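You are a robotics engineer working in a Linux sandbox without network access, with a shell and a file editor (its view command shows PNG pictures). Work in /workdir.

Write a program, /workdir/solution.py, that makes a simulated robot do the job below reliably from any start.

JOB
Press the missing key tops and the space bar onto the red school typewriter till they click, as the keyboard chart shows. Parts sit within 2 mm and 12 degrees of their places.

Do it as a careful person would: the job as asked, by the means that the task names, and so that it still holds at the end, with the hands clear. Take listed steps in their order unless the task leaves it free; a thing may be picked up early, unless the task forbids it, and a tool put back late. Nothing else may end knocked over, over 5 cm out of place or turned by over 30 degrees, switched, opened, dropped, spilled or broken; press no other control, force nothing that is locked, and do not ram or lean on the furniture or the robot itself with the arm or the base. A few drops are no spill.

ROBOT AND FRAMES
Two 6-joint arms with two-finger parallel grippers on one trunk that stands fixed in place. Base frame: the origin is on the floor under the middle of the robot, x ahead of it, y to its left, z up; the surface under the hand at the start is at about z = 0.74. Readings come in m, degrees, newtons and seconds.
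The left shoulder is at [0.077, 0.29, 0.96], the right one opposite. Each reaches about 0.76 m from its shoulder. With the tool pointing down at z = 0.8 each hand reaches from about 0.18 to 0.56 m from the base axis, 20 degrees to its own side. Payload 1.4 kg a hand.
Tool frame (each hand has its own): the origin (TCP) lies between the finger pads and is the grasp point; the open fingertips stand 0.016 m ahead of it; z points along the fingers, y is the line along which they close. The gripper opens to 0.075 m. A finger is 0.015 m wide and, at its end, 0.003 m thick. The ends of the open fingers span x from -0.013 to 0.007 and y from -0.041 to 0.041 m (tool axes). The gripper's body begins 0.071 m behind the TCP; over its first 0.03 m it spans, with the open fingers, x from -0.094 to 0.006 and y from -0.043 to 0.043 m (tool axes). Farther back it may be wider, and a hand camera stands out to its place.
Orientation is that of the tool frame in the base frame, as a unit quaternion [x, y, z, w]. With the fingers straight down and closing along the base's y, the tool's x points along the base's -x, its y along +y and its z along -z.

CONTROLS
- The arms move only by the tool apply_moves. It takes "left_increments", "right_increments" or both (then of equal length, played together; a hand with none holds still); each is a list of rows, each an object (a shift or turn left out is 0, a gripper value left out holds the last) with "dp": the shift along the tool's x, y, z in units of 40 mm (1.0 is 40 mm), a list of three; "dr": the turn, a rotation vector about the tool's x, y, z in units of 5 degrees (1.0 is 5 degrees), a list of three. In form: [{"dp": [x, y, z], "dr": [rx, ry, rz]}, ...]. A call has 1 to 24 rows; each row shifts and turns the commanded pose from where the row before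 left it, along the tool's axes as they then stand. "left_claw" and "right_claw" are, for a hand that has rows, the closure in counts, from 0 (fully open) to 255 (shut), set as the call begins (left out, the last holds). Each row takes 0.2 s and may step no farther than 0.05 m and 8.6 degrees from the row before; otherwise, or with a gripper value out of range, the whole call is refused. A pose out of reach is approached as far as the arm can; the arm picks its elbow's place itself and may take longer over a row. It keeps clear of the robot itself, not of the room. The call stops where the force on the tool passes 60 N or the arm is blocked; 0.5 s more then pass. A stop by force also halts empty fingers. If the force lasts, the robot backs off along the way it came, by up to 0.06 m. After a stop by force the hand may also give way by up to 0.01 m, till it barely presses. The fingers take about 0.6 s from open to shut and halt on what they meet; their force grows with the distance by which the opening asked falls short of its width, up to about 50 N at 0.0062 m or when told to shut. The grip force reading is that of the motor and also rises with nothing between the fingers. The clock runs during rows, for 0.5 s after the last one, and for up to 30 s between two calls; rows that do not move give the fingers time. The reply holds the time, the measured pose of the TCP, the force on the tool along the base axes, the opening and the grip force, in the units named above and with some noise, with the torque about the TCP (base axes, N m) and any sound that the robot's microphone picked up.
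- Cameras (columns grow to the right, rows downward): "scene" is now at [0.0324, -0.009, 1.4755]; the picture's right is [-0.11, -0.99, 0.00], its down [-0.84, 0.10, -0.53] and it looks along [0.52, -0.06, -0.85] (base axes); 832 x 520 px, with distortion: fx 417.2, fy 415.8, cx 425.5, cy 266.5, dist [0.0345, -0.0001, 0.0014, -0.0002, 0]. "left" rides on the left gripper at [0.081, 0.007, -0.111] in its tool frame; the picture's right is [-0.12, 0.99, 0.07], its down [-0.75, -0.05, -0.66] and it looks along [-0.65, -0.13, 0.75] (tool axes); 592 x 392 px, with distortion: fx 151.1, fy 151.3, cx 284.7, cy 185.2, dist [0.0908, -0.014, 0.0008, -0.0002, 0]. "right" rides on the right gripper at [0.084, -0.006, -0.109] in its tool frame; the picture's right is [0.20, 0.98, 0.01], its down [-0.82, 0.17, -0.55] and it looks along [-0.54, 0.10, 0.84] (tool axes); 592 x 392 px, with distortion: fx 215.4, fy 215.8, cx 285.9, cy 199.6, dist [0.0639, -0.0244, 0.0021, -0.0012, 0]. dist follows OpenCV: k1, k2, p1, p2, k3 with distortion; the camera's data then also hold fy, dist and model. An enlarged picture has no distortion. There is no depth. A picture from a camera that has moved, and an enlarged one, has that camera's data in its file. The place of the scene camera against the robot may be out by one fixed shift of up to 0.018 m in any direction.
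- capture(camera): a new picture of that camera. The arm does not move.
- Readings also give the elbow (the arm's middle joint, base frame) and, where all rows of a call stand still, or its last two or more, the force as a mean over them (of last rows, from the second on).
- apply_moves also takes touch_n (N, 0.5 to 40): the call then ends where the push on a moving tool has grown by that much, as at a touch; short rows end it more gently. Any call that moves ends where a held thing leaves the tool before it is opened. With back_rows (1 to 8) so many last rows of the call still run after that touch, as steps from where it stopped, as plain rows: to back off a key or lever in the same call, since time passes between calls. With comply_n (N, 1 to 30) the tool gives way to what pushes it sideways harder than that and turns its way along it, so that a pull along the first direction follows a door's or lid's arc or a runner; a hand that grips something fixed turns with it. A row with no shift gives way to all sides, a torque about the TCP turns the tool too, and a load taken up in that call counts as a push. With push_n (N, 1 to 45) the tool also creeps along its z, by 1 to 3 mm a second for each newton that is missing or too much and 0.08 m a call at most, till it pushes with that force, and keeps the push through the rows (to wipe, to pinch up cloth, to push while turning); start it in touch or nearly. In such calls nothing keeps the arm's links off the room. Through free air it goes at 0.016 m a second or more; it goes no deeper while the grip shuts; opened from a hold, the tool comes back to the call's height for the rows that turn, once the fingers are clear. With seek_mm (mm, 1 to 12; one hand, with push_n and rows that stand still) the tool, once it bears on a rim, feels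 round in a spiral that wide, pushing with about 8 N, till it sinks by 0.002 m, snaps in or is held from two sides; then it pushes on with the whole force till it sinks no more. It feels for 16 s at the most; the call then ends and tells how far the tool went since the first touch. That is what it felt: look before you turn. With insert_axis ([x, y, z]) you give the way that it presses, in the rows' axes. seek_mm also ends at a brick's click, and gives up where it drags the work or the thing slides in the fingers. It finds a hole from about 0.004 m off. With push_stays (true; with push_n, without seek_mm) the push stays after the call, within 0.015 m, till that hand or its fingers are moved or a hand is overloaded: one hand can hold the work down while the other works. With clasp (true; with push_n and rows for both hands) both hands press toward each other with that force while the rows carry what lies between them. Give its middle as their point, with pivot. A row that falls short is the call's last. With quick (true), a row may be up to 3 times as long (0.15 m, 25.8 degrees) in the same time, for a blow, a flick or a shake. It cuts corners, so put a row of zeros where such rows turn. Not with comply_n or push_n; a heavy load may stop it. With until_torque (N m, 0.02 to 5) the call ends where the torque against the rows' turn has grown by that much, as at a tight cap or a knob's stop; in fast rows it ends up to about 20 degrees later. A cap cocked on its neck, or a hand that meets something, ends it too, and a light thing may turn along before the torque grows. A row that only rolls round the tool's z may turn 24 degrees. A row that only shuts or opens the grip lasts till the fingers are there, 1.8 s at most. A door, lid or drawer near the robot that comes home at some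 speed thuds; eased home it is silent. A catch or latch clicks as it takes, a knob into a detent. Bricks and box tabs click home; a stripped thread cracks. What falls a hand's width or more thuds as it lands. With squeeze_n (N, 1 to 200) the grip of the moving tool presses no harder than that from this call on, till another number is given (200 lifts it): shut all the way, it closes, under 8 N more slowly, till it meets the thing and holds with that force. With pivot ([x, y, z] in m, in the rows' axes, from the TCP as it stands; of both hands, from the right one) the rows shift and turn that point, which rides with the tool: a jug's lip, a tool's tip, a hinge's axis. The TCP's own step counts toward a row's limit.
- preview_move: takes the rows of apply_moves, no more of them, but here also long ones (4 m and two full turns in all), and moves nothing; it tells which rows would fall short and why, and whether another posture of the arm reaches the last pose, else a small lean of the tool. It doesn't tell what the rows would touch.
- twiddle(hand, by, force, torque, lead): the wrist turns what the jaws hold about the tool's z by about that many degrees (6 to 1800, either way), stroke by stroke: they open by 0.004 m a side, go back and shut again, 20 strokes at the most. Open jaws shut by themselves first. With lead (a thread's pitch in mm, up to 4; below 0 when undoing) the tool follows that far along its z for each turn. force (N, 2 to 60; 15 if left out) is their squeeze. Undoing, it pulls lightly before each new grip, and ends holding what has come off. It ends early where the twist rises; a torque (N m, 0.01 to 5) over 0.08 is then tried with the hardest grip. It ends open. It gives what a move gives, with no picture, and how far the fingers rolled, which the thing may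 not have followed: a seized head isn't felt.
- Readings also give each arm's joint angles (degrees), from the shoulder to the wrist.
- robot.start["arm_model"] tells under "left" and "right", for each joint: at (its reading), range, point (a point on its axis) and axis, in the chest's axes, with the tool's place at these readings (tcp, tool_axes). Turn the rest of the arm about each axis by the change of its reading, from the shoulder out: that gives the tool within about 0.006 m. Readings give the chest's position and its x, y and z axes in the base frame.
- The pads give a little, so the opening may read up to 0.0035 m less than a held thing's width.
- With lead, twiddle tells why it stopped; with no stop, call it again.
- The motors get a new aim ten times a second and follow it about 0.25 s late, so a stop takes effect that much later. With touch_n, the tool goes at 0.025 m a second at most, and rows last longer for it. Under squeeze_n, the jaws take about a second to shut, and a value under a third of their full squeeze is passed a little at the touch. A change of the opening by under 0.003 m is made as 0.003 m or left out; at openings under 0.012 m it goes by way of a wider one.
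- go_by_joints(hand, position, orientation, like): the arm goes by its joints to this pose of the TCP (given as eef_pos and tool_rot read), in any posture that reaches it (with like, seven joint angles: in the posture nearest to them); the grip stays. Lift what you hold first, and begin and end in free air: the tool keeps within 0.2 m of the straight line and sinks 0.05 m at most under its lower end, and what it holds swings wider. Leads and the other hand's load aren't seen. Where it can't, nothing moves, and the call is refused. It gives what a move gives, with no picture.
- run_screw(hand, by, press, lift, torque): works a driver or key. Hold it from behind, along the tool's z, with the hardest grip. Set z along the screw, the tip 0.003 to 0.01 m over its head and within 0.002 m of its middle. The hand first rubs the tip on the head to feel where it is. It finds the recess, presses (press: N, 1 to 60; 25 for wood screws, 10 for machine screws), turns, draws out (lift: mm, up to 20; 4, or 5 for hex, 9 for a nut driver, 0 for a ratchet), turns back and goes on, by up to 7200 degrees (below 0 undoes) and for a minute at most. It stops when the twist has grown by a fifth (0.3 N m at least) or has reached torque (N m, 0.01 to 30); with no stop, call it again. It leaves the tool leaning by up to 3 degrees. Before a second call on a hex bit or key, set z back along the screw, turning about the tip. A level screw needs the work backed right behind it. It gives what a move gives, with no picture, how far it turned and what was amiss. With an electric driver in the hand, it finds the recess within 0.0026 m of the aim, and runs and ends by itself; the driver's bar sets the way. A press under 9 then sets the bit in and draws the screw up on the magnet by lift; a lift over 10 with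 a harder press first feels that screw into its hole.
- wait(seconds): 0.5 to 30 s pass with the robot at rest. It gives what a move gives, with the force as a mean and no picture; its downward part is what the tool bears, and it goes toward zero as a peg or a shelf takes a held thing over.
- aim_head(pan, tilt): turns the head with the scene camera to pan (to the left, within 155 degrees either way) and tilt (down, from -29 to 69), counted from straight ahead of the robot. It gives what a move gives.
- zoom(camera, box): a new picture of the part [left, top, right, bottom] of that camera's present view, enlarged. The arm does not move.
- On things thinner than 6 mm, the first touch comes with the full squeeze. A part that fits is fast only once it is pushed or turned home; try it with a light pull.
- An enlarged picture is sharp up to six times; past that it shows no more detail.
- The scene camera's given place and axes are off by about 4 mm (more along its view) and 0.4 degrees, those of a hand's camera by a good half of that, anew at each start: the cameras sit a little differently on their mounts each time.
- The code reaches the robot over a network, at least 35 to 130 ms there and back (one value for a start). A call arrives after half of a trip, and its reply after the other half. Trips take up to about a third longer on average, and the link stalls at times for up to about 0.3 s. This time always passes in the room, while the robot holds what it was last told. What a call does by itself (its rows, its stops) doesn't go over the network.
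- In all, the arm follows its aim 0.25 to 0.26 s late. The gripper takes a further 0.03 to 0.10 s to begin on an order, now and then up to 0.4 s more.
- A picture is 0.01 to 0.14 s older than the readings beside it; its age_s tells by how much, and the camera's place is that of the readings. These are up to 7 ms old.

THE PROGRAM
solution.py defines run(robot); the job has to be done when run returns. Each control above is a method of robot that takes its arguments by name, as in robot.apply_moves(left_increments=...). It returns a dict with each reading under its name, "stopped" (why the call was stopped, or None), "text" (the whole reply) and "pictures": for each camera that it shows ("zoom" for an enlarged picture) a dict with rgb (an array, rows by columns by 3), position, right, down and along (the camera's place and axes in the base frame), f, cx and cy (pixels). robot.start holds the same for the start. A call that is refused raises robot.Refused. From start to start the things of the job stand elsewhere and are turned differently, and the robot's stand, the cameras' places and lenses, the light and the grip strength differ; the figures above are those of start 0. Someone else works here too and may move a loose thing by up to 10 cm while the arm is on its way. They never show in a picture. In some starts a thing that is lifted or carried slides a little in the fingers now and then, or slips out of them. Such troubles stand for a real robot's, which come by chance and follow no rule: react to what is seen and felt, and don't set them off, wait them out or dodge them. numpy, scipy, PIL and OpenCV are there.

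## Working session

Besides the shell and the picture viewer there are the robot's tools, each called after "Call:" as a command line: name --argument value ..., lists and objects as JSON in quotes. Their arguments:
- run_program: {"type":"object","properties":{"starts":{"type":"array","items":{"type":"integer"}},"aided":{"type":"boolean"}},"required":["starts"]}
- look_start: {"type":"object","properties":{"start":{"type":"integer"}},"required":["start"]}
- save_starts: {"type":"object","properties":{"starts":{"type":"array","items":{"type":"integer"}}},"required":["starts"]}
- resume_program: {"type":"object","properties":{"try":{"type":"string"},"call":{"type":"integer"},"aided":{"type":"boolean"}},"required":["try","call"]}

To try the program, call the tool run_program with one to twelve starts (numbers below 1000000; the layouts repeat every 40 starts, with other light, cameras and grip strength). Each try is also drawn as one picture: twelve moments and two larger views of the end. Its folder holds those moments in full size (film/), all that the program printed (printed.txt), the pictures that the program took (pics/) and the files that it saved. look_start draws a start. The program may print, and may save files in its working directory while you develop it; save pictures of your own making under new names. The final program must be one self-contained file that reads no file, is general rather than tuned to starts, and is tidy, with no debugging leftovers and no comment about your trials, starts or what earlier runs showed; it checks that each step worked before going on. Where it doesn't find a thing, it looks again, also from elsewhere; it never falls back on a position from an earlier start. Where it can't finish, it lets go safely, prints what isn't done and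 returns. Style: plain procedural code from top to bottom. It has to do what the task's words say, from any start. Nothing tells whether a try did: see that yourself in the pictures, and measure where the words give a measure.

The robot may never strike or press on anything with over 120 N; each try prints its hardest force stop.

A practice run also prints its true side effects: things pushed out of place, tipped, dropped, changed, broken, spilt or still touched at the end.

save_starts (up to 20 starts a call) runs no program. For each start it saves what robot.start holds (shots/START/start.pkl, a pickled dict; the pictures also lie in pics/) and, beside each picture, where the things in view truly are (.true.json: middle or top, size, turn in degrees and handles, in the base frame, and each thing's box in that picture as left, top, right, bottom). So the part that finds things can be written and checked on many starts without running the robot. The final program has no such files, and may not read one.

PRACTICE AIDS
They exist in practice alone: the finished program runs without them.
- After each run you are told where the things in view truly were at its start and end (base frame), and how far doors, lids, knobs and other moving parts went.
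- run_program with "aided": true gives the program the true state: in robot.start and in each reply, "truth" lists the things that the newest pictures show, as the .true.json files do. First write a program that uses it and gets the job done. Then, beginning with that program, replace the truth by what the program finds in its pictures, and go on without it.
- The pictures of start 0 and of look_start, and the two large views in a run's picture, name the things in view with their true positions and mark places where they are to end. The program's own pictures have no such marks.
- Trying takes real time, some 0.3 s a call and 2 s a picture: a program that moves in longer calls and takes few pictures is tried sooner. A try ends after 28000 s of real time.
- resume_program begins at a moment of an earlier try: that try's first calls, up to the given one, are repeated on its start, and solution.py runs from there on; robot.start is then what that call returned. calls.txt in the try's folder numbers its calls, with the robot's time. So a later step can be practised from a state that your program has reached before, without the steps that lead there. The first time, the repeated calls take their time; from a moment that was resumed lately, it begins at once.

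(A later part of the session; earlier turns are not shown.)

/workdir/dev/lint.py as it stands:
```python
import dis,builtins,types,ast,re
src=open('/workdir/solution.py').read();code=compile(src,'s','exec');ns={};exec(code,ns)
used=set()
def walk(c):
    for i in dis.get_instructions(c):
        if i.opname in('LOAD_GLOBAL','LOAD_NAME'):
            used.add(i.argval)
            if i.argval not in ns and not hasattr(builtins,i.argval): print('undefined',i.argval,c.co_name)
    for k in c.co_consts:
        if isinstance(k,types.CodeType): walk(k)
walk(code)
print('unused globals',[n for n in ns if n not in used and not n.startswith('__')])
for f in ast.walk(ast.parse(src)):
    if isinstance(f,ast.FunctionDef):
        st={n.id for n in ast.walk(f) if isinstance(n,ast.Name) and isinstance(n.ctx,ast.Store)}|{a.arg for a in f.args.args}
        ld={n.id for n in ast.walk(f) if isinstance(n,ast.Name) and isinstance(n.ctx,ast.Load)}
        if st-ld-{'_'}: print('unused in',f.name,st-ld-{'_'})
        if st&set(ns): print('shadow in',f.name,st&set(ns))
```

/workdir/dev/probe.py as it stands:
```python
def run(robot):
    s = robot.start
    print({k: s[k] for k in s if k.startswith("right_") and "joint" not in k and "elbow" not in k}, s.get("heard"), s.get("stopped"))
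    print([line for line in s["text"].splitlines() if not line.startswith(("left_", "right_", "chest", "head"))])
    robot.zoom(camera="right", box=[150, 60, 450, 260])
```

Call:
resume_program --try "053_start432" --call 96

```text
start 432: the program ran to its end; ended at 94 s after 1 calls; force stops 0; side effects: none; picture: runs/057_start432/film.png
truly, at the start (base frame, m): red school typewriter middle [0.62, -0.035, 0.818], turned -73.0 degrees; space bar middle [0.613, -0.329, 0.764], turned 90.0 degrees; letter a key top middle [0.49, -0.33, 0.764], turned -90.0 degrees; letter s key top middle [0.521, 0.262, 0.764], turned -98.0 degrees; letter d key top middle [0.433, 0.227, 0.764], turned -98.0 degrees; letter f key top middle [0.531, -0.377, 0.764], turned -90.0 degrees; letter g key top middle [0.467, 0.175, 0.764], turned -98.0 degrees; letter h key top middle [0.49, -0.377, 0.764], turned -90.0 degrees; letter j key top middle [0.531, -0.33, 0.764], turned -90.0 degrees; letter k key top middle [0.508, 0.169, 0.764], turned -98.0 degrees; letter l key top middle [0.48, 0.268, 0.764], turned -98.0 degrees; letter z key top middle [0.426, 0.18, 0.764], turned -98.0 degrees; letter x key top middle [0.572, -0.33, 0.764], turned -90.0 degrees; letter c key top middle [0.531, -0.283, 0.764], turned -90.0 degrees; letter v key top middle [0.439, 0.274, 0.764], turned -98.0 degrees; letter b key top middle [0.572, -0.283, 0.764], turned -90.0 degrees
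truly, at the end (base frame, m): red school typewriter middle [0.62, -0.035, 0.818], turned -73.0 degrees; space bar middle [0.594, -0.328, 0.764], turned 90.0 degrees; letter a key top middle [0.555, -0.111, 0.789], turned -73.0 degrees; letter s key top middle [0.521, 0.262, 0.764], turned -98.0 degrees; letter d key top middle [0.433, 0.227, 0.764], turned -98.0 degrees; letter f key top middle [0.537, -0.37, 0.758], turned -87.0 degrees; letter g key top middle [0.467, 0.175, 0.764], turned -98.0 degrees; letter h key top middle [0.476, -0.432, 0.752], turned -120.0 degrees; letter j key top middle [0.533, -0.345, 0.76], turned 94.0 degrees; letter k key top middle [0.508, 0.169, 0.764], turned -98.0 degrees; letter l key top middle [0.48, 0.268, 0.764], turned -98.0 degrees; letter z key top middle [0.426, 0.18, 0.764], turned -98.0 degrees; letter c key top middle [0.538, -0.281, 0.758], turned -91.0 degrees; letter v key top middle [0.439, 0.274, 0.764], turned -98.0 degrees; letter n key top middle [0.514, 0.216, 0.764], turned -98.0 degrees; letter m key top middle [0.478, -0.301, 0.758], turned 52.0 degrees
{'right_eef_pos': [0.453, -0.3263, 0.7808], 'right_tool_rot': [0.009, 0.981, -0.026, 0.192], 'right_force': [2.7, -0.5, -1.4], 'right_wrist_torque': [0.02, 0.01, 0.02], 'right_width': 0.0, 'right_grip_force': 38.5} None stopped in row 2 (right hand): the held thing left the tool; the commanded pose is now the measured one
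['clock: 93.6', "right joints allow a turn about the tool's z of: [120.0, -120.0]", 'stopped in row 2 (right hand): the held thing left the tool; the commanded pose is now the measured one']
```

Call:
resume_program --try "054_start467" --call 309

```text
start 467: the program ran to its end; ended at 349 s after 1 calls; force stops 0; side effects: key board right is still touched; picture: runs/058_start467/film.png
truly, at the start (base frame, m): red school typewriter middle [0.668, 0.001, 0.809], turned -179.0 degrees; space bar middle [0.574, -0.316, 0.756], turned 87.0 degrees; letter s key top middle [0.536, 0.303, 0.755], turned -100.0 degrees; letter d key top middle [0.448, 0.271, 0.755], turned -100.0 degrees; letter f key top middle [0.49, -0.358, 0.755], turned -93.0 degrees; letter g key top middle [0.48, 0.218, 0.755], turned -100.0 degrees; letter h key top middle [0.449, -0.356, 0.755], turned -93.0 degrees; letter j key top middle [0.493, -0.312, 0.755], turned -93.0 degrees; letter k key top middle [0.52, 0.211, 0.755], turned -100.0 degrees; letter l key top middle [0.496, 0.31, 0.755], turned -100.0 degrees; letter z key top middle [0.44, 0.225, 0.755], turned -100.0 degrees; letter x key top middle [0.533, -0.314, 0.755], turned -93.0 degrees; letter c key top middle [0.495, -0.265, 0.755], turned -93.0 degrees; letter v key top middle [0.456, 0.317, 0.755], turned -100.0 degrees; letter b key top middle [0.536, -0.268, 0.755], turned -93.0 degrees; letter n key top middle [0.528, 0.257, 0.755], turned -100.0 degrees
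truly, at the end (base frame, m): red school typewriter middle [0.562, -0.038, 0.809], turned -98.0 degrees; space bar middle [0.559, -0.316, 0.756], turned 87.0 degrees; letter a key top middle [0.477, -0.045, 0.78], turned -97.0 degrees; letter d key top middle [0.448, 0.271, 0.755], turned -100.0 degrees; letter f key top middle [0.476, -0.358, 0.755], turned -87.0 degrees; letter g key top middle [0.48, 0.218, 0.755], turned -100.0 degrees; letter h key top middle [0.463, -0.369, 0.75], turned -147.0 degrees; letter j key top middle [0.478, -0.311, 0.755], turned -93.0 degrees; letter z key top middle [0.44, 0.225, 0.755], turned -100.0 degrees; letter x key top middle [0.519, -0.313, 0.755], turned -93.0 degrees; letter c key top middle [0.481, -0.265, 0.755], turned -93.0 degrees; letter b key top middle [0.522, -0.267, 0.755], turned -93.0 degrees; letter m key top middle [0.468, -0.264, 0.751], turned -79.0 degrees; shift key top middle [0.517, -0.36, 0.755], turned -93.0 degrees; key top rack middle [0.49, -0.312, 0.744], turned -93.0 degrees; key top rack middle [0.485, 0.264, 0.744], turned -100.0 degrees
{'right_eef_pos': [0.4373, -0.3084, 0.7651], 'right_tool_rot': [0.041, 0.987, -0.01, 0.152], 'right_force': [-0.6, 0.2, -0.4], 'right_wrist_torque': [-0.02, -0.02, 0.01], 'right_width': 0.0013, 'right_grip_force': 16.8} None stopped in row 2 (right hand): the held thing left the tool; the commanded pose is now the measured one
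['clock: 349.2', "right joints allow a turn about the tool's z of: [120.0, -120.0]", 'stopped in row 2 (right hand): the held thing left the tool; the commanded pose is now the measured one']
```

```bash
cd /workdir && cp solution.py dev/probe.py && cp dev/good054.py solution.py && for d in runs/05[5-8]_*; do echo "== $d"; cat $d/printed.txt | cut -c1-700; done
```

```text
== runs/055_start432
{'right_eef_pos': [0.4881, -0.3293, 0.7762], 'right_tool_rot': [0.007, 0.981, -0.025, 0.193], 'right_force': [-0.1, -0.2, 0.8], 'right_mean force': [-0.39, -0.1, 0.41], 'right_wrist_torque': [-0.03, 0.02, -0.02], 'right_width': 0.0078, 'right_grip_force': 32.4} None None
['clock: 90.7', "right joints allow a turn about the tool's z of: [120.0, -120.0]"]
== runs/056_start432
{'right_eef_pos': [0.4699, -0.3273, 0.7812], 'right_tool_rot': [0.006, 0.981, -0.025, 0.193], 'right_force': [2.5, -0.6, -3.1], 'right_wrist_torque': [-0.01, -0.02, 0.02], 'right_width': 0.0078, 'right_grip_force': 32.2} None None
['clock: 92.7', "right joints allow a turn about the tool's z of: [120.0, -120.0]"]
== runs/057_start432
{'right_eef_pos': [0.453, -0.3263, 0.7808], 'right_tool_rot': [0.009, 0.981, -0.026, 0.192], 'right_force': [2.7, -0.5, -1.4], 'right_wrist_torque': [0.02, 0.01, 0.02], 'right_width': 0.0, 'right_grip_force': 38.5} None stopped in row 2 (right hand): the held thing left the tool; the commanded pose is now the measured one
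['clock: 93.6', "right joints allow a turn about the tool's z of: [120.0, -120.0]", 'stopped in row 2 (right hand): the held thing left the tool; the commanded pose is now the measured one']
== runs/058_start467
{'right_eef_pos': [0.4373, -0.3084, 0.7651], 'right_tool_rot': [0.041, 0.987, -0.01, 0.152], 'right_force': [-0.6, 0.2, -0.4], 'right_wrist_torque': [-0.02, -0.02, 0.01], 'right_width': 0.0013, 'right_grip_force': 16.8} None stopped in row 2 (right hand): the held thing left the tool; the commanded pose is now the measured one
['clock: 349.2', "right joints allow a turn about the tool's z of: [120.0, -120.0]", 'stopped in row 2 (right hand): the held thing left the tool; the commanded pose is now the measured one']
```

```bash
cd /workdir && cmp solution.py runs/053_start400/solution.py && cmp solution.py runs/054_start479/solution.py && echo "same as tested" && python3 -m py_compile solution.py && python3 dev/lint.py; wc -l solution.py; grep -nE '#D|open\(|pickle|truth|imread|imwrite' solution.py; grep -nE '^(import|from) ' solution.py
```

```text
same as tested
unused globals ['run']
1782 solution.py
7:from contextlib import suppress
8:from functools import lru_cache
9:from itertools import product
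10:from types import SimpleNamespace
12:import cv2
13:import numpy as np
14:from numpy.linalg import inv, norm
15:from scipy.ndimage import minimum_filter
16:from scipy.optimize import linear_sum_assignment
17:from scipy.spatial.transform import Rotation
```

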